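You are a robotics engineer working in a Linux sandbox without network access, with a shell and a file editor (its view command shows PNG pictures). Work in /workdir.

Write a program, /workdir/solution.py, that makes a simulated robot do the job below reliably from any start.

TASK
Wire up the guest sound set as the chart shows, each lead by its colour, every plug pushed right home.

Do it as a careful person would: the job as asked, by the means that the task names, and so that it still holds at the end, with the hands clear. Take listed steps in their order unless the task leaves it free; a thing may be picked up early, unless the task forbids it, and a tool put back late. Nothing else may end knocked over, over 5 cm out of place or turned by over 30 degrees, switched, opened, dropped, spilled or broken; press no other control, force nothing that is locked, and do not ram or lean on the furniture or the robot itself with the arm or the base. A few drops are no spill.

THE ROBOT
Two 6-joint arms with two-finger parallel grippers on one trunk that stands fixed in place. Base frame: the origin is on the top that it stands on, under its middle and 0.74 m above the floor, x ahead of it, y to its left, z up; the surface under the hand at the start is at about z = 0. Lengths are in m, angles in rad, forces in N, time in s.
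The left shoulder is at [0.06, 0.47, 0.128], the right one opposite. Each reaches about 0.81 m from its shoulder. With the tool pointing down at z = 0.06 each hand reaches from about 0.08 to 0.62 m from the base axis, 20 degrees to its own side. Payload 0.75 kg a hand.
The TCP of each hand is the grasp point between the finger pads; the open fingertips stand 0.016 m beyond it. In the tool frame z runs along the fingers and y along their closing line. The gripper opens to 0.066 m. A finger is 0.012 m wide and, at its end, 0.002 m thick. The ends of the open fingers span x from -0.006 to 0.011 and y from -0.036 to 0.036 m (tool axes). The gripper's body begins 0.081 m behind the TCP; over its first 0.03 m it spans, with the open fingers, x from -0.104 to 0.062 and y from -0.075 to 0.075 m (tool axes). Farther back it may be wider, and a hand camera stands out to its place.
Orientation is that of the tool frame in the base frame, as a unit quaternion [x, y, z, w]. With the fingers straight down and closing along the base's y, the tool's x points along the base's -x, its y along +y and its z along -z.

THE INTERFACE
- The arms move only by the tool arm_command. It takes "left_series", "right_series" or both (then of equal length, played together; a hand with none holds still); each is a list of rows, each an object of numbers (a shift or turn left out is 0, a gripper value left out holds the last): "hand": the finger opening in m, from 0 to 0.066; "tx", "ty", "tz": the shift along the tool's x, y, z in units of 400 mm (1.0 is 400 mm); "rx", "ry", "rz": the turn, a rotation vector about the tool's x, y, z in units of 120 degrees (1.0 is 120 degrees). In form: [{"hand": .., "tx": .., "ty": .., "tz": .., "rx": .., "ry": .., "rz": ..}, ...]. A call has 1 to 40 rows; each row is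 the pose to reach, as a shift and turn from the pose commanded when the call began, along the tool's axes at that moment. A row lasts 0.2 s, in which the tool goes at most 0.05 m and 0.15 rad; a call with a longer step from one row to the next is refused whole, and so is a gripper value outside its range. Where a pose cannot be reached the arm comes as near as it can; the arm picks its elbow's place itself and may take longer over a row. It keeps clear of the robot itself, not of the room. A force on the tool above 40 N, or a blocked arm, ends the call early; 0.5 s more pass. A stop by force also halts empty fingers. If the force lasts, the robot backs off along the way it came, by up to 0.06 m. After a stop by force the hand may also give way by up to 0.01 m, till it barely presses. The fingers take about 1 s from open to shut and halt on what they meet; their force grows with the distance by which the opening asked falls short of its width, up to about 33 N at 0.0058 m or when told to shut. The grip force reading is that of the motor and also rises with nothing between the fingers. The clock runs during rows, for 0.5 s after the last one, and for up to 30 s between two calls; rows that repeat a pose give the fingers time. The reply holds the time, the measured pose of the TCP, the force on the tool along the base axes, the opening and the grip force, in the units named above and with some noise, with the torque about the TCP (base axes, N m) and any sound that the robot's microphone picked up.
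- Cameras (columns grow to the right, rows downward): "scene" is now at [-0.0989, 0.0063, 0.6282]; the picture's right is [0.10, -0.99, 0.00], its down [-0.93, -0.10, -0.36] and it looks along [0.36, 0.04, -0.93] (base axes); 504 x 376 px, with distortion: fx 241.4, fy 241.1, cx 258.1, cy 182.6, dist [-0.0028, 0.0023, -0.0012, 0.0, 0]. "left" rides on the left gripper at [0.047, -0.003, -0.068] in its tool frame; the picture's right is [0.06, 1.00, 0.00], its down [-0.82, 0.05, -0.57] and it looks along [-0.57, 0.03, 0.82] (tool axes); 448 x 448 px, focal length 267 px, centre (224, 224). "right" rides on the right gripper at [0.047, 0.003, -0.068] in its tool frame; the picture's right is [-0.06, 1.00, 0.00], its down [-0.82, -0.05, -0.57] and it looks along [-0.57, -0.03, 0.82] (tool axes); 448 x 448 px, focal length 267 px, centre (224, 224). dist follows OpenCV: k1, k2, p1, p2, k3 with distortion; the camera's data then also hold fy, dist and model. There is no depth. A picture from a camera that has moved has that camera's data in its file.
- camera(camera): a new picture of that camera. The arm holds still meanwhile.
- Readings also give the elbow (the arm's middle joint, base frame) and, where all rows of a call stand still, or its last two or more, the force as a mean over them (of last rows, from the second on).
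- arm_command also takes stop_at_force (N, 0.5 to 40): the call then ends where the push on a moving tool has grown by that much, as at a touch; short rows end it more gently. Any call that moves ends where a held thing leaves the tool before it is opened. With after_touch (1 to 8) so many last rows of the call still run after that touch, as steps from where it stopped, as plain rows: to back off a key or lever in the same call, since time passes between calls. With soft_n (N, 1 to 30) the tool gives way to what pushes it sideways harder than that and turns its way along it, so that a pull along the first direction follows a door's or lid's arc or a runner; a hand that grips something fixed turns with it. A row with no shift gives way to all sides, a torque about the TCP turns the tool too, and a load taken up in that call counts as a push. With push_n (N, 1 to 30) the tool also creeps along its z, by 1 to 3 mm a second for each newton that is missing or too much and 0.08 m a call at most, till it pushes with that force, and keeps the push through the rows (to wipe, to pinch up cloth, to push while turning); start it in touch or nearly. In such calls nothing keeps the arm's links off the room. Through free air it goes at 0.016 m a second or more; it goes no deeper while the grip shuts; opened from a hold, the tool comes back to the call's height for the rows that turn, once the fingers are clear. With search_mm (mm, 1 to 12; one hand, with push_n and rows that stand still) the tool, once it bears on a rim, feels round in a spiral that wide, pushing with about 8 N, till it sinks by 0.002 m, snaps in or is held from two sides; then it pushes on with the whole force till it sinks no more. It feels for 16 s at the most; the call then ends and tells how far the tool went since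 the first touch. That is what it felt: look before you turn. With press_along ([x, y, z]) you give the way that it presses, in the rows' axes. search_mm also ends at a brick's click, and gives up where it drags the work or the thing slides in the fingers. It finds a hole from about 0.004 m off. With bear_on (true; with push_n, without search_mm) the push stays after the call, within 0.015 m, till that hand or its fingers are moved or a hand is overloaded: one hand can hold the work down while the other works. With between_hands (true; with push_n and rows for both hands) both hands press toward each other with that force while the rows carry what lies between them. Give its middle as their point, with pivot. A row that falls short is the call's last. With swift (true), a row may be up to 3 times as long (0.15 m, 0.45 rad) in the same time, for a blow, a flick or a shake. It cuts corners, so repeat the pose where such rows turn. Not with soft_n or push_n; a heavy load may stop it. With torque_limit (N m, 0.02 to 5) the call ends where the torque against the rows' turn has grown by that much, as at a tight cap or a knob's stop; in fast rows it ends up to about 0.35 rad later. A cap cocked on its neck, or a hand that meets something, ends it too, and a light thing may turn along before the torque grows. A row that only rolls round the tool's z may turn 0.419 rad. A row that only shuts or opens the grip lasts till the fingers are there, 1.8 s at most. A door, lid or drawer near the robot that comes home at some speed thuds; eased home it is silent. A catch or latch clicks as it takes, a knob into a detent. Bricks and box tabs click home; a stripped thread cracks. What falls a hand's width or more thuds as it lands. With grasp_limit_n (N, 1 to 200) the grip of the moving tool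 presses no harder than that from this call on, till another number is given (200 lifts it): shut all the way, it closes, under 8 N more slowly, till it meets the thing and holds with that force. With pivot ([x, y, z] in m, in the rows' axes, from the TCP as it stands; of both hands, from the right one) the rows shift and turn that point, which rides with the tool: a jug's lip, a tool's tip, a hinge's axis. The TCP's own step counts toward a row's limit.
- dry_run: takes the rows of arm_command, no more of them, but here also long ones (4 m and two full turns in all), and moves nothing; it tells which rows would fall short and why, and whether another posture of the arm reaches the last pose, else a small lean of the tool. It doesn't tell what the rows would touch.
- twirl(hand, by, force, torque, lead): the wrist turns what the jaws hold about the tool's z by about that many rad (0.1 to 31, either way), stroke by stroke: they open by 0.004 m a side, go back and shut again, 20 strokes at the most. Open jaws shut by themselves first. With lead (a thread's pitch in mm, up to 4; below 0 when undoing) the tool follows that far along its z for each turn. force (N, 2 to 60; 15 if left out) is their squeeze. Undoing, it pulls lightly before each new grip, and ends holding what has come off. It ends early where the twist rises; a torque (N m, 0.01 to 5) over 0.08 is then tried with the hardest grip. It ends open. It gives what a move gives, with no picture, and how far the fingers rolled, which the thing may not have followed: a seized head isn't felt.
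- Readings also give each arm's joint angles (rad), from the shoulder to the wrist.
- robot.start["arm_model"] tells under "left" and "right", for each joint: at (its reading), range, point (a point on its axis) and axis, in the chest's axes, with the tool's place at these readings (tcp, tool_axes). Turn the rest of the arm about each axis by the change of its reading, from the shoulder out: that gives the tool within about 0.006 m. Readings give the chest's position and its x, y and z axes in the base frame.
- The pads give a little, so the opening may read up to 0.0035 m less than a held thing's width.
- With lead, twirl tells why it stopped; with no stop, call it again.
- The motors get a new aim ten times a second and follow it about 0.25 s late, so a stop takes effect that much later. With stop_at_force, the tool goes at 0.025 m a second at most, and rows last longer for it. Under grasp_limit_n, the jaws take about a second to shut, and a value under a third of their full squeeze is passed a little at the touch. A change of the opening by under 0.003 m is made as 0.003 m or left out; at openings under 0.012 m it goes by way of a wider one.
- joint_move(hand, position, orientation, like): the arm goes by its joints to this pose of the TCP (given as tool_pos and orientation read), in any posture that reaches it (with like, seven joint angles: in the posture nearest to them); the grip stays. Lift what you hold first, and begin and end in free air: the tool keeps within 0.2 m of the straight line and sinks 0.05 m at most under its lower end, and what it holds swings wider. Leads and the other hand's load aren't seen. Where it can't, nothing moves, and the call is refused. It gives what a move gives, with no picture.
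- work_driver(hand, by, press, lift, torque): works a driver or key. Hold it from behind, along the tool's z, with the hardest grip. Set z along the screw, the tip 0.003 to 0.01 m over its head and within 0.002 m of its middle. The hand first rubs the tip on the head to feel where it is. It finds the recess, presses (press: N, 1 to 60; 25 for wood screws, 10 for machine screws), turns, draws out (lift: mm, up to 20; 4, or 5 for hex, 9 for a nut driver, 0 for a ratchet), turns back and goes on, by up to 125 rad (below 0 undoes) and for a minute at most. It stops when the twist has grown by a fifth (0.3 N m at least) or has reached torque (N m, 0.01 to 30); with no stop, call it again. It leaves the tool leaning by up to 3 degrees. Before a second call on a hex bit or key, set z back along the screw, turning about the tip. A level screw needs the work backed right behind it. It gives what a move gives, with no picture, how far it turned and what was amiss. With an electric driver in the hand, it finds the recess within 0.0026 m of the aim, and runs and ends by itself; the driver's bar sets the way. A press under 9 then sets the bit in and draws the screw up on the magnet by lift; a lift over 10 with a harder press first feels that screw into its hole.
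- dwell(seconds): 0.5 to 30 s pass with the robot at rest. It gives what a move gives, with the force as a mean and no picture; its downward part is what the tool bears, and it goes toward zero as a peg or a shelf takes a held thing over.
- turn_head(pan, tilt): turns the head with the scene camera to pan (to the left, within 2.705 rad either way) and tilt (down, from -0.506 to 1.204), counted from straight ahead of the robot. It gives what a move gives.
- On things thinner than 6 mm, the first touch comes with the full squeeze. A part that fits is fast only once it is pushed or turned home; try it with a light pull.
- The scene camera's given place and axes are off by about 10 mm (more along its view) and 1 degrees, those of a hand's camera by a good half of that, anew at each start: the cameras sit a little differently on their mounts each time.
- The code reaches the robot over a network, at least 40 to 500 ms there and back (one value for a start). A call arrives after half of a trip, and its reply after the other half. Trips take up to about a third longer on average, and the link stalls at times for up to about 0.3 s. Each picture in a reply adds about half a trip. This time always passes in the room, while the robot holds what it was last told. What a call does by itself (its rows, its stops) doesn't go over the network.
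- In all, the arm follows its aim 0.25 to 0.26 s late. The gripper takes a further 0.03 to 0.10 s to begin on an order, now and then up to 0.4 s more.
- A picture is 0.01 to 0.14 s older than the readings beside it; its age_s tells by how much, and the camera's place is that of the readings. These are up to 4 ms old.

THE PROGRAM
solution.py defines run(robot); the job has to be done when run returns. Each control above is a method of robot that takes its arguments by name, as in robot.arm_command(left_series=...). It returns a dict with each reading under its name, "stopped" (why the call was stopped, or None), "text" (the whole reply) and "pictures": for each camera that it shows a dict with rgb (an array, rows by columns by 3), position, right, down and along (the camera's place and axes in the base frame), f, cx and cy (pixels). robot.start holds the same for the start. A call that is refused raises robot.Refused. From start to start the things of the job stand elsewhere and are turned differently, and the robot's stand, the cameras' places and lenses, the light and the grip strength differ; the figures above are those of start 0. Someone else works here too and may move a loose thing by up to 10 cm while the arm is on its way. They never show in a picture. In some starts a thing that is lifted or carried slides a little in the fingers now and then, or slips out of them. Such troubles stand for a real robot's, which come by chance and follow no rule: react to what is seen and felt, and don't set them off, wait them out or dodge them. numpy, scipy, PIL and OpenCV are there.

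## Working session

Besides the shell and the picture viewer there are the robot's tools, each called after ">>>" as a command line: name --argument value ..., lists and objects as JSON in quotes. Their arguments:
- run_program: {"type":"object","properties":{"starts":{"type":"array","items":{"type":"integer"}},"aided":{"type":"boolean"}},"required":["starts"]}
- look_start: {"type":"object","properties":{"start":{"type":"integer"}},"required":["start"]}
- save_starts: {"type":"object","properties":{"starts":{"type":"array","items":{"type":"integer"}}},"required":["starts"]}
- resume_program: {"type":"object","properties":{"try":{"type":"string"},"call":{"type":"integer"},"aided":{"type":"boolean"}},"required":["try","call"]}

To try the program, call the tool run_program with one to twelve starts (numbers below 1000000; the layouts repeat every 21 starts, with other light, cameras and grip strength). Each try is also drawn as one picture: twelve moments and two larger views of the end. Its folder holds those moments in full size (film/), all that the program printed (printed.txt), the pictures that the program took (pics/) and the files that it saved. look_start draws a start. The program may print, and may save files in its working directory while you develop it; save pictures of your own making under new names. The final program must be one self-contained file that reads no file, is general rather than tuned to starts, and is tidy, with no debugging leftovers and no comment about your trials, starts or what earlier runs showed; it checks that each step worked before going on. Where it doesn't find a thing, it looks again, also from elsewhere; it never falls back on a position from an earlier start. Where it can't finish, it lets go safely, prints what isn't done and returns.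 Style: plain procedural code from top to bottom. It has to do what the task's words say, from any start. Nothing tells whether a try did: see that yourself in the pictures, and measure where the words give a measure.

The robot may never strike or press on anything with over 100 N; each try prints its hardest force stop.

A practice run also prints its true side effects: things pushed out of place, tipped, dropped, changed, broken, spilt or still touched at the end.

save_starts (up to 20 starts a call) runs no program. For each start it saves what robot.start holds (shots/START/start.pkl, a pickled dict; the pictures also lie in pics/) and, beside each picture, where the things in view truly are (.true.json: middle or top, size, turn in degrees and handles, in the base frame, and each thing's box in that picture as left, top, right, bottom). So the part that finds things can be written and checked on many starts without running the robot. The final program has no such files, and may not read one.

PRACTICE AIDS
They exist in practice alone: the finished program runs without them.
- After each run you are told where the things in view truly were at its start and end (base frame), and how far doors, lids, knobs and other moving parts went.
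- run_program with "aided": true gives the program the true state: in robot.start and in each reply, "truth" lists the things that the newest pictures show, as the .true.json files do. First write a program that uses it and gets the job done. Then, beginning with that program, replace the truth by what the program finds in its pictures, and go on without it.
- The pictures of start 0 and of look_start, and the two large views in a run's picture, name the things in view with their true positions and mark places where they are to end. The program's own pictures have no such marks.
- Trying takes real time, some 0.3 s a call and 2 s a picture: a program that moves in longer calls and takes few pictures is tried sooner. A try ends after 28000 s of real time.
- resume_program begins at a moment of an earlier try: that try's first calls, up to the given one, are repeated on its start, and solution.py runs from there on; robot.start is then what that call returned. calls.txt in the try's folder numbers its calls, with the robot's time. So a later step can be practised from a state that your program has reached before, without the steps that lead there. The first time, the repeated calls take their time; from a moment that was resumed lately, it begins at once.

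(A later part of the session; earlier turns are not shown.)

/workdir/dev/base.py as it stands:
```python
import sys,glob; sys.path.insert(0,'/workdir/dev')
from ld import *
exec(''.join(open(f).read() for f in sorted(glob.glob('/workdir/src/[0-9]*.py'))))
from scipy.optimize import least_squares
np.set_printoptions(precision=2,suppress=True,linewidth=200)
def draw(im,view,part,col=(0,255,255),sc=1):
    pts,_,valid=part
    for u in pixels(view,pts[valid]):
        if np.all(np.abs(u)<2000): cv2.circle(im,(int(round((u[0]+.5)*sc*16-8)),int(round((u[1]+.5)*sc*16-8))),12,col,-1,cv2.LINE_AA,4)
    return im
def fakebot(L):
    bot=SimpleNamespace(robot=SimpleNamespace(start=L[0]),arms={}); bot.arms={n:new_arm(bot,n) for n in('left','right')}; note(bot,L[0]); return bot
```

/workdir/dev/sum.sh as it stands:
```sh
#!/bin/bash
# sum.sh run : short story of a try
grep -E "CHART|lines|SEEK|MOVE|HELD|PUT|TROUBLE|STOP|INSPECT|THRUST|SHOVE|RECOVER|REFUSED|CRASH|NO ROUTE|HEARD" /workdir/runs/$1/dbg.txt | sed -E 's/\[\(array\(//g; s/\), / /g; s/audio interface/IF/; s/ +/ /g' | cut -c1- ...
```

>>> run_program --starts '[32,37,38,40,30,3,8,11,13,14,16,17]' --aided true

```text
start 32: the program ran to its end; ended at 693 s after 481 calls; force stops 0; side effects: none; picture: runs/027_start32/film.png
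truly, at the start (base frame, m): yellow lead middle [0.103, 0.204, 0.003]; yellow plug middle [0.1, 0.06, 0.006], turned -173.0 degrees; yellow plug middle [0.141, 0.065, 0.006], turned -173.0 degrees; red lead middle [0.26, 0.219, 0.003]; red plug middle [0.214, 0.074, 0.007], turned 171.0 degrees; red plug middle [0.255, 0.067, 0.007], turned 171.0 degrees; blue lead middle [0.235, -0.183, 0.004]; blue plug middle [0.2, -0.038, 0.007], turned 11.0 degrees; blue plug middle [0.242, -0.03, 0.007], turned 11.0 degrees; purple lead middle [0.191, -0.237, 0.003]; purple plug middle [0.11, -0.122, 0.006], turned 27.0 degrees; purple plug middle [0.147, -0.103, 0.006], turned 27.0 degrees; mic preamp middle [0.358, 0.196, 0.037], turned -88.0 degrees; headphone amp middle [0.373, -0.182, 0.037], turned -86.0 degrees; audio interface middle [0.346, 0.008, 0.039], turned -96.0 degrees; wiring chart middle [0.537, 0.036, 0.139], turned -88.0 degrees
truly, at the end (base frame, m): yellow lead middle [0.19, 0.207, 0.012]; yellow plug middle [0.318, 0.09, 0.03], turned -90.0 degrees; yellow plug middle [0.318, 0.337, 0.03], turned -90.0 degrees; red lead middle [0.19, 0.136, 0.014]; red plug middle [0.326, 0.035, 0.03], turned -90.0 degrees; red plug middle [0.326, 0.194, 0.03], turned -90.0 degrees; blue lead middle [0.181, -0.096, 0.013]; blue plug middle [0.326, -0.025, 0.03], turned -90.0 degrees; blue plug middle [0.326, -0.18, 0.03], turned -90.0 degrees; purple lead middle [0.189, -0.196, 0.013]; purple plug middle [0.315, -0.081, 0.03], turned -90.0 degrees; purple plug middle [0.315, -0.31, 0.03], turned -90.0 degrees; jingle player middle [0.381, 0.337, 0.032], turned -90.0 degrees; field recorder middle [0.381, -0.31, 0.031], turned -90.0 degrees; mic preamp middle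 [0.381, 0.194, 0.037], turned -90.0 degrees; headphone amp middle [0.381, -0.18, 0.037], turned -90.0 degrees

start 37: the program ran to its end; ended at 600 s after 448 calls; force stops 0; side effects: none; picture: runs/027_start37/film.png
truly, at the start (base frame, m): yellow lead middle [0.124, 0.243, 0.003]; yellow plug middle [0.127, 0.099, 0.006], turned -170.0 degrees; yellow plug middle [0.168, 0.106, 0.006], turned -170.0 degrees; red lead middle [0.228, 0.233, 0.003]; red plug middle [0.214, 0.082, 0.007], turned -177.0 degrees; red plug middle [0.256, 0.084, 0.007], turned -177.0 degrees; blue lead middle [0.2, -0.196, 0.004]; blue plug middle [0.167, -0.042, 0.007], turned 7.0 degrees; blue plug middle [0.21, -0.051, 0.007], turned 5.0 degrees; purple lead middle [0.253, -0.315, 0.003]; purple plug middle [0.237, -0.177, 0.006], turned -8.0 degrees; purple plug middle [0.278, -0.175, 0.006], turned 0.0 degrees; mic preamp middle [0.38, 0.205, 0.037], turned -90.0 degrees; headphone amp middle [0.37, -0.18, 0.037], turned -86.0 degrees; audio interface middle [0.343, 0.01, 0.039], turned -86.0 degrees; wiring chart middle [0.544, 0.037, 0.139], turned -89.0 degrees
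truly, at the end (base frame, m): yellow lead middle [0.19, 0.218, 0.012]; yellow plug middle [0.318, 0.094, 0.03], turned -90.0 degrees; yellow plug middle [0.317, 0.34, 0.03], turned -90.0 degrees; red lead middle [0.182, 0.121, 0.013]; red plug middle [0.326, 0.039, 0.03], turned -90.0 degrees; red plug middle [0.326, 0.205, 0.03], turned -90.0 degrees; blue lead middle [0.181, -0.108, 0.014]; blue plug middle [0.326, -0.021, 0.03], turned -90.0 degrees; blue plug middle [0.324, -0.185, 0.03], turned -86.0 degrees; purple lead middle [0.191, -0.204, 0.012]; purple plug middle [0.315, -0.076, 0.03], turned -90.0 degrees; purple plug middle [0.315, -0.328, 0.03], turned -90.0 degrees; jingle player middle [0.381, 0.34, 0.032], turned -90.0 degrees; field recorder middle [0.381, -0.329, 0.031], turned -90.0 degrees; mic preamp middle [0.381, 0.205, 0.037], turned -90.0 degrees; headphone amp middle [0.379, -0.182, 0.037], turned -87.0 degrees

start 38: the program ran to its end; ended at 617 s after 446 calls; force stops 0; side effects: none; picture: runs/027_start38/film.png
truly, at the start (base frame, m): yellow lead middle [0.079, 0.2, 0.003]; yellow plug middle [0.112, 0.06, 0.006], turned -158.0 degrees; yellow plug middle [0.151, 0.075, 0.006], turned -158.0 degrees; red lead middle [0.265, 0.301, 0.003]; red plug middle [0.215, 0.158, 0.007], turned 169.0 degrees; red plug middle [0.256, 0.15, 0.007], turned 169.0 degrees; blue lead middle [0.255, -0.216, 0.003]; blue plug middle [0.212, -0.074, 0.007], turned 16.0 degrees; blue plug middle [0.253, -0.062, 0.007], turned 16.0 degrees; purple lead middle [0.172, -0.218, 0.003]; purple plug middle [0.1, -0.097, 0.006], turned 22.0 degrees; purple plug middle [0.139, -0.081, 0.006], turned 22.0 degrees; headphone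 amp middle [0.375, -0.186, 0.037], turned -92.0 degrees; mic preamp middle [0.368, 0.206, 0.037], turned -94.0 degrees; audio interface middle [0.352, 0.011, 0.039], turned -85.0 degrees; field recorder middle [0.351, -0.316, 0.031], turned -89.0 degrees
truly, at the end (base frame, m): yellow lead middle [0.189, 0.21, 0.012]; yellow plug middle [0.318, 0.096, 0.03], turned -90.0 degrees; yellow plug middle [0.318, 0.335, 0.03], turned -90.0 degrees; red lead middle [0.19, 0.145, 0.014]; red plug middle [0.326, 0.041, 0.03], turned -90.0 degrees; red plug middle [0.325, 0.205, 0.03], turned -90.0 degrees; blue lead middle [0.182, -0.096, 0.013]; blue plug middle [0.326, -0.019, 0.03], turned -90.0 degrees; blue plug middle [0.325, -0.188, 0.03], turned -90.0 degrees; purple lead middle [0.19, -0.197, 0.013]; purple plug middle [0.315, -0.074, 0.03], turned -90.0 degrees; purple plug middle [0.315, -0.318, 0.03], turned -90.0 degrees; jingle player middle [0.381, 0.335, 0.032], turned -90.0 degrees; field recorder middle [0.381, -0.318, 0.031], turned -90.0 degrees; mic preamp middle [0.381, 0.205, 0.037], turned -90.0 degrees; headphone amp middle [0.381, -0.188, 0.037], turned -90.0 degrees

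start 40: the program ran to its end; ended at 753 s after 444 calls; force stops 0; side effects: none; picture: runs/027_start40/film.png
truly, at the start (base frame, m): yellow lead middle [0.19, 0.209, 0.004]; yellow plug middle [0.102, 0.095, 0.006], turned 150.0 degrees; yellow plug middle [0.138, 0.075, 0.006], turned 152.0 degrees; red lead middle [0.253, 0.261, 0.004]; red plug middle [0.232, 0.115, 0.007], turned 175.0 degrees; red plug middle [0.27, 0.107, 0.007], turned -180.0 degrees; blue lead middle [0.211, -0.218, 0.003]; blue plug middle [0.21, -0.066, 0.007], turned -7.0 degrees; blue plug middle [0.252, -0.072, 0.007], turned -7.0 degrees; purple lead middle [0.14, -0.178, 0.003]; purple plug middle [0.095, -0.044, 0.006], turned 10.0 degrees; purple plug middle [0.136, -0.037, 0.006], turned 10.0 degrees; headphone amp middle [0.376, -0.173, 0.037], turned -89.0 degrees; mic preamp middle [0.358, 0.21, 0.037], turned -97.0 degrees; audio interface middle [0.355, 0.018, 0.039], turned -84.0 degrees; wiring chart middle [0.542, 0.01, 0.139], turned -90.0 degrees
truly, at the end (base frame, m): yellow lead middle [0.254, 0.242, 0.015]; yellow plug middle [0.318, 0.106, 0.03], turned -91.0 degrees; yellow plug middle [0.317, 0.335, 0.03], turned -90.0 degrees; red lead middle [0.256, 0.178, 0.014]; red plug middle [0.326, 0.051, 0.03], turned -90.0 degrees; red plug middle [0.325, 0.207, 0.03], turned -90.0 degrees; blue lead middle [0.19, -0.112, 0.014]; blue plug middle [0.326, -0.009, 0.03], turned -90.0 degrees; blue plug middle [0.325, -0.173, 0.03], turned -90.0 degrees; purple lead middle [0.189, -0.175, 0.012]; purple plug middle [0.316, -0.064, 0.03], turned -90.0 degrees; purple plug middle [0.316, -0.3, 0.03], turned -90.0 degrees; jingle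 player middle [0.38, 0.335, 0.032], turned -90.0 degrees; field recorder middle [0.381, -0.3, 0.031], turned -90.0 degrees; mic preamp middle [0.381, 0.207, 0.037], turned -90.0 degrees; headphone amp middle [0.381, -0.173, 0.037], turned -90.0 degrees

start 30: the program ran to its end; ended at 726 s after 451 calls; force stops 0; side effects: none; picture: runs/027_start30/film.png
truly, at the start (base frame, m): yellow lead middle [0.204, 0.333, 0.003]; yellow plug middle [0.177, 0.191, 0.006], turned 178.0 degrees; yellow plug middle [0.219, 0.19, 0.006], turned 175.0 degrees; red lead middle [0.249, 0.237, 0.004]; red plug middle [0.275, 0.088, 0.007], turned -163.0 degrees; red plug middle [0.314, 0.101, 0.007], turned -157.0 degrees; blue lead middle [0.29, -0.211, 0.003]; blue plug middle [0.291, -0.059, 0.007], turned -8.0 degrees; blue plug middle [0.333, -0.065, 0.007], turned -8.0 degrees; purple lead middle [0.124, -0.144, 0.003]; purple plug middle [0.139, -0.003, 0.006], turned -15.0 degrees; purple plug middle [0.179, -0.014, 0.006], turned -14.0 degrees; headphone amp middle [0.428, -0.134, 0.037], turned -92.0 degrees; audio interface middle [0.418, 0.06, 0.039], turned -90.0 degrees; mic preamp middle [0.386, 0.25, 0.037], turned -97.0 degrees; field recorder middle [0.402, -0.277, 0.031], turned -98.0 degrees
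truly, at the end (base frame, m): yellow lead middle [0.243, 0.267, 0.014]; yellow plug middle [0.368, 0.146, 0.03], turned -90.0 degrees; yellow plug middle [0.367, 0.406, 0.03], turned -89.0 degrees; red lead middle [0.249, 0.22, 0.013]; red plug middle [0.375, 0.091, 0.03], turned -90.0 degrees; red plug middle [0.376, 0.25, 0.03], turned -90.0 degrees; blue lead middle [0.232, -0.055, 0.012]; blue plug middle [0.376, 0.03, 0.03], turned -90.0 degrees; blue plug middle [0.375, -0.135, 0.03], turned -90.0 degrees; purple lead middle [0.242, -0.153, 0.014]; purple plug middle [0.365, -0.025, 0.03], turned -90.0 degrees; purple plug middle [0.366, -0.279, 0.03], turned -90.0 degrees; jingle player middle [0.43, 0.406, 0.032], turned -90.0 degrees; field recorder middle [0.431, -0.279, 0.031], turned -90.0 degrees; mic preamp middle [0.431, 0.25, 0.037], turned -90.0 degrees; headphone amp middle [0.431, -0.135, 0.037], turned -90.0 degrees

start 3: the program ran to its end; ended at 643 s after 443 calls; force stops 0; side effects: none; picture: runs/027_start3/film.png
truly, at the start (base frame, m): yellow lead middle [0.091, 0.227, 0.003]; yellow plug middle [0.088, 0.083, 0.006], turned -173.0 degrees; yellow plug middle [0.13, 0.089, 0.006], turned -173.0 degrees; red lead middle [0.233, 0.299, 0.003]; red plug middle [0.223, 0.147, 0.007], turned -176.0 degrees; red plug middle [0.265, 0.15, 0.007], turned -176.0 degrees; blue lead middle [0.189, -0.112, 0.003]; blue plug middle [0.175, 0.03, 0.007], turned -13.0 degrees; blue plug middle [0.22, 0.043, 0.007], turned -4.0 degrees; purple lead middle [0.077, -0.186, 0.003]; purple plug middle [0.133, -0.051, 0.006], turned -28.0 degrees; purple plug middle [0.178, -0.092, 0.006], turned -31.0 degrees; audio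 interface middle [0.38, 0.06, 0.039], turned -90.0 degrees; headphone amp middle [0.372, -0.141, 0.037], turned -99.0 degrees; mic preamp middle [0.356, 0.259, 0.037], turned -85.0 degrees; wiring chart middle [0.543, 0.049, 0.139], turned -89.0 degrees
truly, at the end (base frame, m): yellow lead middle [0.191, 0.264, 0.012]; yellow plug middle [0.318, 0.145, 0.03], turned -90.0 degrees; yellow plug middle [0.317, 0.395, 0.03], turned -90.0 degrees; red lead middle [0.191, 0.194, 0.014]; red plug middle [0.326, 0.09, 0.03], turned -90.0 degrees; red plug middle [0.326, 0.26, 0.03], turned -90.0 degrees; blue lead middle [0.182, -0.058, 0.013]; blue plug middle [0.326, 0.03, 0.03], turned -90.0 degrees; blue plug middle [0.326, -0.146, 0.03], turned -90.0 degrees; purple lead middle [0.19, -0.147, 0.013]; purple plug middle [0.315, -0.025, 0.03], turned -90.0 degrees; purple plug middle [0.315, -0.265, 0.03], turned -90.0 degrees; jingle player middle [0.381, 0.395, 0.032], turned -90.0 degrees; field recorder middle [0.381, -0.265, 0.031], turned -90.0 degrees; mic preamp middle [0.381, 0.26, 0.037], turned -90.0 degrees; headphone amp middle [0.381, -0.146, 0.037], turned -90.0 degrees

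start 8: the program ran to its end; ended at 579 s after 451 calls; force stops 0; side effects: none; picture: runs/027_start8/film.png
truly, at the start (base frame, m): yellow lead middle [0.18, 0.202, 0.003]; yellow plug middle [0.175, 0.058, 0.006], turned -174.0 degrees; yellow plug middle [0.216, 0.063, 0.006], turned -174.0 degrees; red lead middle [0.309, 0.282, 0.003]; red plug middle [0.263, 0.137, 0.007], turned 170.0 degrees; red plug middle [0.304, 0.13, 0.007], turned 171.0 degrees; blue lead middle [0.308, -0.255, 0.003]; blue plug middle [0.271, -0.117, 0.007], turned 22.0 degrees; blue plug middle [0.31, -0.101, 0.007], turned 22.0 degrees; purple lead middle [0.162, -0.183, 0.003]; purple plug middle [0.152, -0.042, 0.006], turned -4.0 degrees; purple plug middle [0.193, -0.045, 0.006], turned -4.0 degrees; mic preamp middle [0.403, 0.198, 0.037], turned -85.0 degrees; headphone amp middle [0.423, -0.184, 0.037], turned -87.0 degrees; field recorder middle [0.382, -0.315, 0.031], turned -95.0 degrees; audio interface middle [0.424, 0.003, 0.039], turned -92.0 degrees
truly, at the end (base frame, m): yellow lead middle [0.242, 0.215, 0.012]; yellow plug middle [0.368, 0.087, 0.03], turned -90.0 degrees; yellow plug middle [0.367, 0.342, 0.03], turned -90.0 degrees; red lead middle [0.232, 0.116, 0.013]; red plug middle [0.376, 0.032, 0.03], turned -90.0 degrees; red plug middle [0.376, 0.199, 0.03], turned -90.0 degrees; blue lead middle [0.24, -0.122, 0.014]; blue plug middle [0.375, -0.028, 0.03], turned -90.0 degrees; blue plug middle [0.376, -0.182, 0.03], turned -90.0 degrees; purple lead middle [0.239, -0.19, 0.012]; purple plug middle [0.365, -0.084, 0.03], turned -90.0 degrees; purple plug middle [0.365, -0.313, 0.03], turned -90.0 degrees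; jingle player middle [0.431, 0.342, 0.032], turned -90.0 degrees; field recorder middle [0.431, -0.313, 0.031], turned -90.0 degrees; mic preamp middle [0.431, 0.198, 0.037], turned -90.0 degrees; headphone amp middle [0.431, -0.182, 0.037], turned -90.0 degrees

start 11: the program ran to its end; ended at 608 s after 472 calls; force stops 1, the hardest at 40 N; side effects: none; picture: runs/027_start11/film.png
truly, at the start (base frame, m): yellow lead middle [0.103, 0.204, 0.003]; yellow plug middle [0.1, 0.06, 0.006], turned -173.0 degrees; yellow plug middle [0.141, 0.065, 0.006], turned -173.0 degrees; red lead middle [0.26, 0.219, 0.003]; red plug middle [0.214, 0.074, 0.007], turned 171.0 degrees; red plug middle [0.255, 0.067, 0.007], turned 171.0 degrees; blue lead middle [0.235, -0.183, 0.004]; blue plug middle [0.2, -0.038, 0.007], turned 11.0 degrees; blue plug middle [0.242, -0.03, 0.007], turned 11.0 degrees; purple lead middle [0.191, -0.237, 0.003]; purple plug middle [0.11, -0.122, 0.006], turned 27.0 degrees; purple plug middle [0.147, -0.103, 0.006], turned 27.0 degrees; mic preamp middle [0.358, 0.196, 0.037], turned -88.0 degrees; headphone amp middle [0.373, -0.182, 0.037], turned -86.0 degrees; audio interface middle [0.346, 0.008, 0.039], turned -96.0 degrees; wiring chart middle [0.537, 0.036, 0.139], turned -88.0 degrees
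truly, at the end (base frame, m): yellow lead middle [0.19, 0.215, 0.013]; yellow plug middle [0.318, 0.091, 0.03], turned -90.0 degrees; yellow plug middle [0.318, 0.337, 0.03], turned -90.0 degrees; red lead middle [0.181, 0.118, 0.012]; red plug middle [0.326, 0.036, 0.03], turned -90.0 degrees; red plug middle [0.326, 0.196, 0.03], turned -90.0 degrees; blue lead middle [0.181, -0.095, 0.013]; blue plug middle [0.326, -0.024, 0.03], turned -90.0 degrees; blue plug middle [0.326, -0.181, 0.03], turned -90.0 degrees; purple lead middle [0.189, -0.197, 0.012]; purple plug middle [0.315, -0.079, 0.03], turned -89.0 degrees; purple plug middle [0.316, -0.312, 0.03], turned -90.0 degrees; jingle player middle [0.381, 0.337, 0.032], turned -90.0 degrees; field recorder middle [0.381, -0.312, 0.031], turned -90.0 degrees; mic preamp middle [0.381, 0.196, 0.037], turned -90.0 degrees; headphone amp middle [0.381, -0.181, 0.037], turned -90.0 degrees

start 13: the program ran to its end; ended at 576 s after 433 calls; force stops 0; side effects: none; picture: runs/027_start13/film.png
truly, at the start (base frame, m): yellow lead middle [0.152, 0.25, 0.005]; yellow plug middle [0.093, 0.123, 0.006], turned 168.0 degrees; yellow plug middle [0.134, 0.104, 0.006], turned 174.0 degrees; red lead middle [0.187, 0.213, 0.004]; red plug middle [0.225, 0.067, 0.007], turned -160.0 degrees; red plug middle [0.264, 0.082, 0.007], turned -155.0 degrees; blue lead middle [0.278, -0.223, 0.005]; blue plug middle [0.252, -0.078, 0.007], turned 10.0 degrees; blue plug middle [0.294, -0.07, 0.007], turned 10.0 degrees; purple lead middle [0.167, -0.169, 0.003]; purple plug middle [0.098, -0.046, 0.006], turned 21.0 degrees; purple plug middle [0.137, -0.031, 0.006], turned 21.0 degrees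; mic preamp middle [0.368, 0.188, 0.037], turned -90.0 degrees; audio interface middle [0.379, 0.006, 0.039], turned -89.0 degrees; headphone amp middle [0.363, -0.184, 0.037], turned -98.0 degrees; jingle player middle [0.354, 0.314, 0.032], turned -90.0 degrees
truly, at the end (base frame, m): yellow lead middle [0.188, 0.204, 0.012]; yellow plug middle [0.318, 0.091, 0.03], turned -90.0 degrees; yellow plug middle [0.318, 0.315, 0.03], turned -90.0 degrees; red lead middle [0.18, 0.111, 0.013]; red plug middle [0.326, 0.036, 0.03], turned -90.0 degrees; red plug middle [0.325, 0.188, 0.03], turned -90.0 degrees; blue lead middle [0.18, -0.099, 0.016]; blue plug middle [0.326, -0.024, 0.03], turned -90.0 degrees; blue plug middle [0.325, -0.188, 0.03], turned -90.0 degrees; purple lead middle [0.189, -0.198, 0.012]; purple plug middle [0.315, -0.079, 0.03], turned -90.0 degrees; purple plug middle [0.315, -0.315, 0.03], turned -90.0 degrees; jingle player middle [0.381, 0.315, 0.032], turned -90.0 degrees; field recorder middle [0.381, -0.315, 0.031], turned -90.0 degrees; mic preamp middle [0.381, 0.188, 0.037], turned -90.0 degrees; headphone amp middle [0.381, -0.188, 0.037], turned -90.0 degrees

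start 14: the program ran to its end; ended at 677 s after 485 calls; force stops 0; side effects: none; picture: runs/027_start14/film.png
truly, at the start (base frame, m): yellow lead middle [0.159, 0.226, 0.003]; yellow plug middle [0.14, 0.083, 0.006], turned -179.0 degrees; yellow plug middle [0.182, 0.084, 0.006], turned -179.0 degrees; red lead middle [0.253, 0.255, 0.003]; red plug middle [0.22, 0.107, 0.007], turned 175.0 degrees; red plug middle [0.261, 0.103, 0.007], turned 175.0 degrees; blue lead middle [0.181, -0.188, 0.004]; blue plug middle [0.214, -0.041, 0.007], turned -15.0 degrees; blue plug middle [0.253, -0.054, 0.007], turned -21.0 degrees; purple lead middle [0.124, -0.131, 0.004]; purple plug middle [0.078, 0.003, 0.006], turned 11.0 degrees; purple plug middle [0.12, 0.01, 0.006], turned 7.0 degrees; mic preamp middle [0.333, 0.211, 0.037], turned -79.0 degrees; audio interface middle [0.354, 0.015, 0.039], turned -85.0 degrees; headphone amp middle [0.344, -0.188, 0.037], turned -83.0 degrees; wiring chart middle [0.542, 0.006, 0.139], turned -89.0 degrees
truly, at the end (base frame, m): yellow lead middle [0.19, 0.224, 0.012]; yellow plug middle [0.318, 0.101, 0.03], turned -91.0 degrees; yellow plug middle [0.318, 0.344, 0.03], turned -90.0 degrees; red lead middle [0.182, 0.128, 0.013]; red plug middle [0.326, 0.046, 0.03], turned -90.0 degrees; red plug middle [0.326, 0.215, 0.03], turned -90.0 degrees; blue lead middle [0.231, -0.17, 0.015]; blue plug middle [0.326, -0.014, 0.03], turned -90.0 degrees; blue plug middle [0.326, -0.186, 0.03], turned -90.0 degrees; purple lead middle [0.215, -0.189, 0.018]; purple plug middle [0.315, -0.069, 0.03], turned -90.0 degrees; purple plug middle [0.315, -0.324, 0.03], turned -90.0 degrees; jingle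 player middle [0.381, 0.344, 0.032], turned -90.0 degrees; field recorder middle [0.381, -0.323, 0.031], turned -90.0 degrees; mic preamp middle [0.381, 0.215, 0.037], turned -90.0 degrees; headphone amp middle [0.381, -0.186, 0.037], turned -90.0 degrees

start 16: the program ran to its end; ended at 1124 s after 624 calls; force stops 0; side effects: none; picture: runs/027_start16/film.png
truly, at the start (base frame, m): yellow lead middle [0.124, 0.243, 0.003]; yellow plug middle [0.127, 0.099, 0.006], turned -170.0 degrees; yellow plug middle [0.168, 0.106, 0.006], turned -170.0 degrees; red lead middle [0.228, 0.233, 0.003]; red plug middle [0.214, 0.082, 0.007], turned -177.0 degrees; red plug middle [0.256, 0.084, 0.007], turned -177.0 degrees; blue lead middle [0.2, -0.196, 0.004]; blue plug middle [0.167, -0.042, 0.007], turned 7.0 degrees; blue plug middle [0.21, -0.051, 0.007], turned 5.0 degrees; purple lead middle [0.253, -0.315, 0.003]; purple plug middle [0.237, -0.177, 0.006], turned -8.0 degrees; purple plug middle [0.278, -0.175, 0.006], turned 0.0 degrees; headphone amp middle [0.37, -0.18, 0.037], turned -86.0 degrees; mic preamp middle [0.38, 0.205, 0.037], turned -90.0 degrees; audio interface middle [0.343, 0.01, 0.039], turned -86.0 degrees; field recorder middle [0.338, -0.325, 0.031], turned -98.0 degrees
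truly, at the end (base frame, m): yellow lead middle [0.191, 0.219, 0.012]; yellow plug middle [0.318, 0.095, 0.03], turned -90.0 degrees; yellow plug middle [0.318, 0.341, 0.03], turned -90.0 degrees; red lead middle [0.181, 0.123, 0.013]; red plug middle [0.325, 0.04, 0.03], turned -90.0 degrees; red plug middle [0.325, 0.205, 0.03], turned -90.0 degrees; blue lead middle [0.182, -0.113, 0.013]; blue plug middle [0.326, -0.02, 0.03], turned -90.0 degrees; blue plug middle [0.321, -0.192, 0.03], turned -83.0 degrees; purple lead middle [0.196, -0.19, 0.012]; purple plug middle [0.315, -0.075, 0.03], turned -90.0 degrees; purple plug middle [0.315, -0.327, 0.03], turned -90.0 degrees; jingle player middle [0.381, 0.341, 0.032], turned -90.0 degrees; field recorder middle [0.381, -0.328, 0.031], turned -90.0 degrees; mic preamp middle [0.381, 0.205, 0.037], turned -90.0 degrees; headphone amp middle [0.376, -0.185, 0.037], turned -83.0 degrees

start 17: the program ran to its end; ended at 682 s after 431 calls; force stops 0; side effects: none; picture: runs/027_start17/film.png
truly, at the start (base frame, m): yellow lead middle [0.079, 0.2, 0.003]; yellow plug middle [0.112, 0.06, 0.006], turned -158.0 degrees; yellow plug middle [0.151, 0.075, 0.006], turned -158.0 degrees; red lead middle [0.265, 0.301, 0.003]; red plug middle [0.215, 0.158, 0.007], turned 169.0 degrees; red plug middle [0.256, 0.15, 0.007], turned 169.0 degrees; blue lead middle [0.255, -0.215, 0.003]; blue plug middle [0.212, -0.074, 0.007], turned 16.0 degrees; blue plug middle [0.253, -0.062, 0.007], turned 16.0 degrees; purple lead middle [0.172, -0.218, 0.003]; purple plug middle [0.1, -0.097, 0.006], turned 22.0 degrees; purple plug middle [0.139, -0.081, 0.006], turned 22.0 degrees; headphone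 amp middle [0.375, -0.186, 0.037], turned -92.0 degrees; mic preamp middle [0.368, 0.206, 0.037], turned -94.0 degrees; audio interface middle [0.352, 0.011, 0.039], turned -85.0 degrees; field recorder middle [0.351, -0.315, 0.031], turned -89.0 degrees
truly, at the end (base frame, m): yellow lead middle [0.189, 0.21, 0.012]; yellow plug middle [0.318, 0.097, 0.03], turned -90.0 degrees; yellow plug middle [0.318, 0.336, 0.03], turned -90.0 degrees; red lead middle [0.19, 0.146, 0.014]; red plug middle [0.326, 0.042, 0.03], turned -90.0 degrees; red plug middle [0.326, 0.206, 0.03], turned -90.0 degrees; blue lead middle [0.182, -0.094, 0.013]; blue plug middle [0.326, -0.018, 0.03], turned -90.0 degrees; blue plug middle [0.326, -0.187, 0.03], turned -90.0 degrees; purple lead middle [0.19, -0.196, 0.013]; purple plug middle [0.315, -0.073, 0.03], turned -90.0 degrees; purple plug middle [0.315, -0.316, 0.03], turned -90.0 degrees; jingle player middle [0.381, 0.336, 0.032], turned -90.0 degrees; field recorder middle [0.381, -0.316, 0.031], turned -90.0 degrees; mic preamp middle [0.381, 0.206, 0.037], turned -90.0 degrees; headphone amp middle [0.381, -0.187, 0.037], turned -90.0 degrees
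```

```bash
cd /workdir; for r in runs/027_*; do echo "== $r"; dev/sum.sh $(basename $r) | grep -E "TROUBLE|SHOVE|MOVE|STOP|NO ROUTE|THRUST F|PINCH|False$|PUT" | cut -c1-140; done
```

```text
== runs/027_start11
[41] STOP stopped in row 2 (left hand): the arm was blocked (hand on something outside); the commanded pose is now the m
[130] THRUST False
[142] STOP stopped in row 2 (left hand): the force on the tool passed its limit at 40 N (the readings are from after the 
[143] THRUST False
[148] SHOVE
== runs/027_start13
[36] STOP stopped in row 2 (left hand): the arm was blocked (hand on something outside); the commanded pose is now the m
== runs/027_start14
[44] STOP stopped in row 2 (left hand): the arm was blocked (hand on something outside); the commanded pose is now the m
[304] grasp MOVE st -19 gap 28 tilt 3 lean 0 floor 5.7 turn 0 cords 601
[309] HELD st -18.4 dep -5.1 tilt 3.3 yaw 0.0 roll 0.0 gap 12.7 False
[313] PUT DOWN [ 178. -115.8 7.3]
[411] TROUBLE in grab the purple plug is no longer where it was
[426] HELD st -18.5 dep -1.9 tilt 15.6 yaw -0.9 roll 8.5 gap 17.3 False
[430] PUT DOWN [123.2 -15.8 7.7]
== runs/027_start16
[38] STOP stopped in row 2 (left hand): the arm was blocked (hand on something outside); the commanded pose is now the m
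[393] grasp MOVE st -19 gap 32 tilt 3 lean 0 floor 6.0 turn 0 cords 476
[398] HELD st -18.9 dep -1.3 tilt 1.2 yaw -0.0 roll 0.0 gap 17.7 False
[402] PUT DOWN [ 242.8 -237.8 7.1]
[414] HELD st -15.4 dep 1.4 tilt 16.9 yaw 0.9 roll 1.6 gap 16.8 False
[418] PUT DOWN [ 209.5 -263.5 7.1]
[424] grasp MOVE st -19 gap 32 tilt 3 lean 0 floor 6.0 turn 0 cords 360
[432] HELD PINCH let go False
[435] grasp MOVE st -10 gap 32 tilt 15 lean 0 floor 0.3 turn 0 cords 0
[438] grasp MOVE st -10 gap 32 tilt 3 lean 0 floor 6.0 turn 0 cords 345
[443] HELD st -9.4 dep -0.4 tilt 6.3 yaw -0.0 roll 0.0 gap 17.3 False
[447] PUT DOWN [ 195. -258.7 6.5]
[453] grasp MOVE st -19 gap 32 tilt 3 lean 0 floor 6.0 turn 0 cords 454
[459] HELD PINCH let go False
[465] grasp MOVE st -10 gap 32 tilt 15 lean 0 floor 0.3 turn 0 cords 0
[467] grasp MOVE st -10 gap 32 tilt 3 lean 0 floor 6.0 turn 0 cords 453
[473] HELD PINCH let go False
[473] TROUBLE in connect the purple plug cannot be taken squarely
[484] grasp MOVE st -19 gap 32 tilt 3 lean 0 floor 6.0 turn 0 cords 446
[491] HELD PINCH let go False
[494] grasp MOVE st -10 gap 32 tilt 15 lean 0 floor 0.3 turn 0 cords 0
[497] grasp MOVE st -10 gap 32 tilt 3 lean 0 floor 6.0 turn 0 cords 402
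[505] HELD PINCH let go False
[508] grasp MOVE st -38 gap 20 tilt 15 lean 0 floor 0.3 turn 0 cords 0
[511] grasp MOVE st -38 gap 12 tilt 15 lean 0 floor 0.3 turn 0 cords 421
[517] HELD st -38.0 dep 1.0 tilt 15.0 yaw 0.0 roll 0.0 gap 6.1 False
[521] PUT DOWN [ 194.9 -257.5 5.8]
[527] grasp MOVE st -19 gap 32 tilt 3 lean 0 floor 6.0 turn 0 cords 464
[533] HELD PINCH let go False
[536] grasp MOVE st -10 gap 32 tilt 15 lean 0 floor 0.3 turn 0 cords 0
[539] grasp MOVE st -10 gap 32 tilt 3 lean 0 floor 6.0 turn 0 cords 429
[545] HELD PINCH let go False
[548] grasp MOVE st -38 gap 20 tilt 15 lean 0 floor 0.3 turn 0 cords 0
[551] grasp MOVE st -38 gap 12 tilt 15 lean 0 floor 0.3 turn 0 cords 407
[557] HELD st -36.5 dep 3.3 tilt 17.0 yaw -0.0 roll 0.0 gap 6.5 False
[561] PUT DOWN [ 209.3 -264.1 7. ]
[561] TROUBLE in connect the purple plug cannot be taken squarely
== runs/027_start17
[40] STOP stopped in row 2 (left hand): the arm was blocked (hand on something outside); the commanded pose is now the m
== runs/027_start3
== runs/027_start30
== runs/027_start32
[41] STOP stopped in row 2 (left hand): the arm was blocked (hand on something outside); the commanded pose is now the m
[105] HELD st -19.2 dep 1.7 tilt 13.3 yaw -0.4 roll 0.0 gap 10.6 False
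[109] PUT DOWN [197.6 60.5 6.6]
[253] HELD st -18.8 dep 1.6 tilt 11.9 yaw 0.3 roll 0.0 gap 10.6 False
[257] PUT DOWN [149. 11.4 6.6]
== runs/027_start37
[39] STOP stopped in row 2 (left hand): the arm was blocked (hand on something outside); the commanded pose is now the m
[380] grasp MOVE st -19 gap 32 tilt 3 lean 0 floor 6.0 turn 0 cords 457
[385] HELD st -19.5 dep -0.9 tilt 5.7 yaw 0.0 roll 0.0 gap 17.4 False
[389] PUT DOWN [ 242.9 -232.5 6.5]
== runs/027_start38
[39] STOP stopped in row 2 (left hand): the arm was blocked (hand on something outside); the commanded pose is now the m
[277] THRUST False
== runs/027_start40
[40] STOP stopped in row 2 (left hand): the arm was blocked (hand on something outside); the commanded pose is now the m
[169] THRUST False
[174] SHOVE
== runs/027_start8
[38] STOP stopped in row 2 (left hand): the arm was blocked (hand on something outside); the commanded pose is now the m
[334] THRUST False
```

```bash
cd /workdir && python3 dev/show.py 027_start16 4 0.9 2>/dev/null | tr ')' '\n' | awk -F'[(,]' '$2>=340 && $2<=600' | tr '\n' ' ' | cut -c1-2500; echo; sed -n '/^\[11[0-9]\]/,/^\[16[0-9]\]/p' runs/027_start11/dbg.txt | cut -c1-170 | head -70
```

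```text
[110]   watch tip [-7.1  0.3 -0.5] [ 0.3  0.5 -0.3] st -16.7 dep 4.6 tilt 14.4 yaw 0.5 roll -0.0 gap 10.5 (36, 36) ((7, 9), (12, 12), (12, 12)) F [-4.3  1.4 -0.3]
[112]   watch tip [-4.3 -1.   0.6] [ 0.1  0.3 -0.2] st -16.7 dep 4.6 tilt 14.3 yaw 0.5 roll -0.0 gap 10.5 (35, 35) ((8, 12), (10, 10), (7, 7)) F [-4.7  1.6 -0.9]
[114]   watch tip [-1.6 -0.  -0.6] [-0.   0.3 -0.5] st -16.8 dep 4.6 tilt 14.2 yaw 0.5 roll -0.0 gap 10.5 (35, 35) ((10, 14), (9, 9), (5, 5)) F [-3.2  1.4  0.2]
[115]     push 0 tip [ 1.2 -0.1  0.7] pad [0.3 0.8] rot [-0.2  0.2 -0.6] F [-3.5  0.9 -0.1]
[116]     push 0 tip [ 3.4 -0.2  0.3] pad [0.1 0.4] rot [-0.1  0.3 -0.6] F [-3.7  0.8  0.1]
[117]     push 0 tip [ 5.  -0.4 -1. ] pad [ 0.  -0.8] rot [-0.   0.5 -0.8] F [-4.9  1.7 -1.1]
[118]     push 1 tip [ 5.3 -0.4 -1.3] pad [ 0.  -0.9] rot [ 0.1  0.8 -0.8] F [-7.3  0.9 -3. ]
[119]     push 4 tip [ 5.5 -0.3 -1.2] pad [ 0.2 -0.8] rot [ 0.1  0.7 -0.9] F [-7.2  0.7 -3.9]
[120]     push 7 tip [ 8.1 -0.9  0.1] pad [-0.4  0.2] rot [ 0.1  0.2 -0.9] F [-10.8   2.1  -4.8]
[121]     push 7 tip [ 9.7 -0.7 -0.6] pad [-0.3 -0.4] rot [ 0.2  0.3 -0.8] F [-11.    1.8  -2.9]
[122]     push 8 tip [10.3 -0.6 -0.7] pad [-0.2 -0.4] rot [ 0.3  0.5 -0.7] F [-14.6   2.8  -0.8]
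[123]     push 10 tip [10.8 -1.2 -0.3] pad [-0.6 -0. ] rot [ 0.2  0.5 -1.1] F [-17.8   2.5  -1.9]
[124]     push 12 tip [11.2 -0.8 -0.3] pad [-0.2  0. ] rot [ 0.2  0.5 -1. ] F [-19.9   0.5  -3. ]
[125]     push 15 tip [11.7 -1.3 -0.7] pad [-0.6 -0.5] rot [ 0.1  0.5 -1.2] F [-22.6   0.9   0.3]
[126]     push 17 tip [12.  -1.6 -0.6] pad [-0.9 -0.4] rot [ 0.   0.4 -1.1] F [-25.7   2.   -1.8]
[127]     push 20 tip [14.  -1.6  0.3] pad [-1.   0.3] rot [ 0.   0.  -1.2] F [-28.7   3.2  -2.1]
[128]     push 21 tip [16.5 -1.5  0.1] pad [-0.8  0.2] rot [ 0.1  0.  -1.2] F [-28.7   3.2  -3.2]
[129]     push 21 tip [19.9 -1.7  0.9] pad [-0.9  0.8] rot [ 0.2 -0.1 -1.4] F [-27.8   1.1  -2.4]
[130]     push 20 tip [20.  -0.9  0.9] pad [-0.1  0.8] rot [ 0.3 -0.1 -1.3] F [ 1.5 -0.3 -5.7]
[130]   THRUST False
[131] see_box jingle player False ((32, 36), (3, 3), (0, 0)) 1.5 [332.3 334.6   0.5]
[132]     push 0 tip [12.7 -0.9 -1.7] pad [-0.7 -1.1] rot [ 0.1  1.  -0.4] F [-5.5  0.1 -2.8]
[133]     push 3 tip [12.9 -1.  -1.4] pad [-0.9 -0.9] rot [ 0.2  0.8 -0.1] F [-8.3 -1.  -1. ]
[134]     push 6 tip [12.9 -1.  -1.6] pad [-0.9 -1.2] rot [ 0.3  0.8 -0.1] F [-12.5   0.1  -3.1]
[135]     push 9 tip [12.9 -1.  -1.6] pad [-0.9 -1.2] rot [ 0.3  0.8 -0.1] F [-16.9  -0.5  -2.6]
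[136]     push 12 tip [12.9 -1.  -1.6] pad [-0.9 -1.2] rot [ 0.3  0.8 -0.2] F [-22.    2.3  -4.3]
[137]     push 15 tip [13.3 -1.2 -1.5] pad [-1.  -1.1] rot [ 0.4  0.7 -0.4] F [-20.2  -0.3  -3.2]
[138]     push 18 tip [14.5 -1.2 -1. ] pad [-0.9 -0.8] rot [ 0.4  0.4 -0.5] F [-24.2   1.1  -4.4]
[139]     push 19 tip [16.8 -1.3 -0.5] pad [-1.  -0.5] rot [ 0.1 -0.1 -0.4] F [-24.6   1.2  -3.6]
[140]     push 19 tip [18.9 -1.7 -0.3] pad [-1.4 -0.5] rot [ 0.1 -0.3 -0.6] F [-28.4   3.7  -1.8]
[141]     push 20 tip [18.9 -1.7 -0.3] pad [-1.4 -0.5] rot [ 0.  -0.3 -0.5] F [-37.9   5.9   3. ]
[142] STOP stopped in row 2 (left hand): the force on the tool passed its limit at 40 N (the readings are from after the 
[142]     push 23 tip [18.4 -0.7 -0.5] pad [-0.7 -0.6] rot [ 0.1 -0.1 -0.1] F [ 0.6 -0.6  2.3]
[143]     push 26 tip [18.9 -0.8 -0.3] pad [-0.8 -0.5] rot [ 0.1 -0.3 -0.2] F [-0.3  0.5  1.5]
[143]   THRUST False
[144] see_box jingle player False ((26, 36), (0, 2), (0, 0)) 1.3 [332.3 334.6   0.5]
[148] see_box jingle player True ((64, 65), (16, 18), (0, 0)) 1.1 [332.3 334.7   0.6]
[148] INSPECT yellow jingle player True out 3.4 (66, 66) [(array([314., 337.,  30.]), -90.0, 91)] [(array([381., 337.,  32.]), -90.0, 0)]
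[148] SHOVE
[151]   settled [ 0.2 -0.2  0.7] [ 4.5 -2.4 -1.8]
[152]   closed st -36.0 dep 5.4 tilt 21.3 yaw -0.0 roll 0.0 gap 5.7
[153]     push 0 tip [10.2 -0.7 -1.3] pad [-0.6 -0.8] rot [-0.1  0.9 -0.2] F [-9.1  0.9  4.2]
[154]     push 3 tip [10.3 -0.8 -2.1] pad [-0.7 -1.7] rot [-0.1  0.8 -0.3] F [-14.2   0.7   5.6]
[155]     push 6 tip [10.1 -1.1 -2.1] pad [-0.9 -1.7] rot [-0.1  0.8 -0.4] F [-18.3   2.9   4.4]
[156]     push 9 tip [10.2 -1.1 -2.8] pad [-1.  -2.4] rot [ 0.1  0.7 -0.3] F [-23.6   2.6   5. ]
[157]     push 12 tip [10.2 -1.5 -2.8] pad [-1.1 -2.4] rot [ 0.3  0.7 -0.8] F [-23.8  -0.4   2.9]
[158]     push 15 tip [10.2 -1.2 -2.8] pad [-1.  -2.4] rot [ 0.1  0.7 -0.4] F [-24.6  -0.5   4.2]
[159]     push 18 tip [10.8 -2.  -2.4] pad [-1.7 -2.1] rot [ 0.   0.6 -0.6] F [-30.3   0.6   3.5]
[160]     push 20 tip [10.9 -2.4 -2.4] pad [-1.9 -2.1] rot [ 0.   0.5 -0.8] F [-32.8   2.6   2.2]
```

```bash
cd /workdir && sed -n '/^\[38[0-9]\]/,/^\[60[0-9]\]/p' runs/027_start16/dbg.txt | grep -vE "push|watch|see_box" | cut -c1-150 | head -60; python3 dev/show.py 027_start16 4 0.9 388-470
```

```text
[382] HEARD snap
[383]   THRUST True
[387] INSPECT blue audio interface True out -0.3 (63, 63) [(array([326., -20.,  30.]), -90.0, 90)] [(array([381.,  10.,  39.]), -90.0, 0)]
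[387] CONNECT purple audio interface
[389] INSPECT purple audio interface False out 4.5 (0, 62) [] [(array([381.,  10.,  39.]), -90.0, 0)]
[391]  find [('1.08', '[ 243.  -190.     5.6] h15 p0')]
[391]   lying [ 243.5 -190.7    1.2] h14 p1 (46, 60)
[391] SEEK purple audio interface [ 243.5 -190.7    1.2] h14 p1
[391]   grasp firm st -19 gap 32 tilt 15 lean 0 floor 0.3 turn 0 cords 0
[393]   lying [ 242.6 -190.     3.5] h14 p4 (57, 62)
[393]   grasp MOVE st -19 gap 32 tilt 3 lean 0 floor 6.0 turn 0 cords 476
[395]   lying [ 240.6 -190.3    4.9] h14 p1 (48, 62)
[396]   settled [-0.1  1.   0.6] [0.4 0.9 2.4]
[397]   closed st -18.9 dep -1.3 tilt 1.2 yaw -0.0 roll 0.0 gap 17.7
[398]   HELD st -18.9 dep -1.3 tilt 1.2 yaw -0.0 roll 0.0 gap 17.7 False
[402] PUT DOWN [ 242.8 -237.8    7.1]
[405]  find [('0.90', '[ 240.  -236.1    5.6] h-15 p0')]
[405]   lying [ 240.1 -238.2    5. ] h-17 p1 (56, 56)
[405] SEEK purple audio interface [ 240.1 -238.2    5. ] h-17 p1
[405]   grasp firm st -19 gap 32 tilt 15 lean 0 floor 0.3 turn 0 cords 0
[408]   lying [ 237.4 -236.5    3.7] h-17 p-1 (61, 62)
[408]   grasp firm st -15 gap 24 tilt 15 lean 0 floor 0.3 turn 0 cords 280
[410]   lying [ 236.8 -235.5    4.4] h-17 p-1 (53, 61)
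[411]   settled [0.6 1.1 3.2] [-3.4 -0.8 11.9]
[412]   closed st -13.7 dep 0.8 tilt 15.6 yaw -0.0 roll 0.0 gap 17.0
[414]   HELD st -15.4 dep 1.4 tilt 16.9 yaw 0.9 roll 1.6 gap 16.8 False
[418] PUT DOWN [ 209.5 -263.5    7.1]
[421]  find [('1.02', '[ 225.  -228.8    5.6] h-15 p0')]
[421]   lying [ 225.5 -230.2    4. ] h-15 p0 (30, 32)
[421] SEEK purple audio interface [ 225.5 -230.2    4. ] h-15 p0
[421]   grasp firm st -19 gap 32 tilt 15 lean 0 floor 0.3 turn 0 cords 0
[424]   lying [ 223.2 -227.6    4.1] h-15 p-2 (58, 62)
[424]   grasp MOVE st -19 gap 32 tilt 3 lean 0 floor 6.0 turn 0 cords 360
[426]   lying [ 221.8 -228.1    4.7] h-15 p-2 (57, 62)
[429]   settled [ 0.6 -0.5  1.1] [-1.2  1.6 -2.2]
[430]   closed st -18.4 dep -1.8 tilt 5.4 yaw 0.0 roll 0.0 gap 20.1
[432]   HELD PINCH let go False
[435]  find [('0.99', '[ 226.5 -231.1    5.6] h-15 p0')]
[435]   lying [ 226.4 -232.8    1.8] h-17 p1 (54, 56)
[435] SEEK purple audio interface [ 226.4 -232.8    1.8] h-17 p1
[435]   grasp MOVE st -10 gap 32 tilt 15 lean 0 floor 0.3 turn 0 cords 0
[438]   lying [ 224.5 -230.5    4.1] h-17 p-0 (43, 47)
[438]   grasp MOVE st -10 gap 32 tilt 3 lean 0 floor 6.0 turn 0 cords 345
[440]   lying [ 223.5 -230.5    4.7] h-16 p-3 (55, 62)
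[441]   settled [ 0.6  0.1 -0.3] [0.7 0.3 1.4]
[442]   closed st -9.4 dep -0.4 tilt 6.3 yaw -0.0 roll 0.0 gap 17.3
[443]   HELD st -9.4 dep -0.4 tilt 6.3 yaw -0.0 roll 0.0 gap 17.3 False
[447] PUT DOWN [ 195.  -258.7    6.5]
[450]  find [('0.98', '[ 222.4 -223.1    5.6] h-8 p0')]
[450]   lying [ 222.8 -226.3    5. ] h-12 p0 (33, 46)
[450] SEEK purple audio interface [ 222.8 -226.3    5. ] h-12 p0
[450]   grasp firm st -19 gap 32 tilt 15 lean 0 floor 0.3 turn 0 cords 0
[453]   lying [ 221.2 -225.5    2.8] h-12 p1 (51, 62)
[453]   grasp MOVE st -19 gap 32 tilt 3 lean 0 floor 6.0 turn 0 cords 454
[455]   lying [ 218.7 -224.2    5. ] h-12 p-3 (44, 62)
[456]   settled [-0.1 -0.5 -0.8] [1.7 0.  2.9]
[457]   closed st -19.0 dep 0.1 tilt 6.0 yaw 0.0 roll 0.0 gap 19.9
[459]   HELD PINCH let go False
[462]  find [('0.97', '[ 222.  -229.8    5.6] h-15 p0')]
[462]   lying None (26, 40)
```

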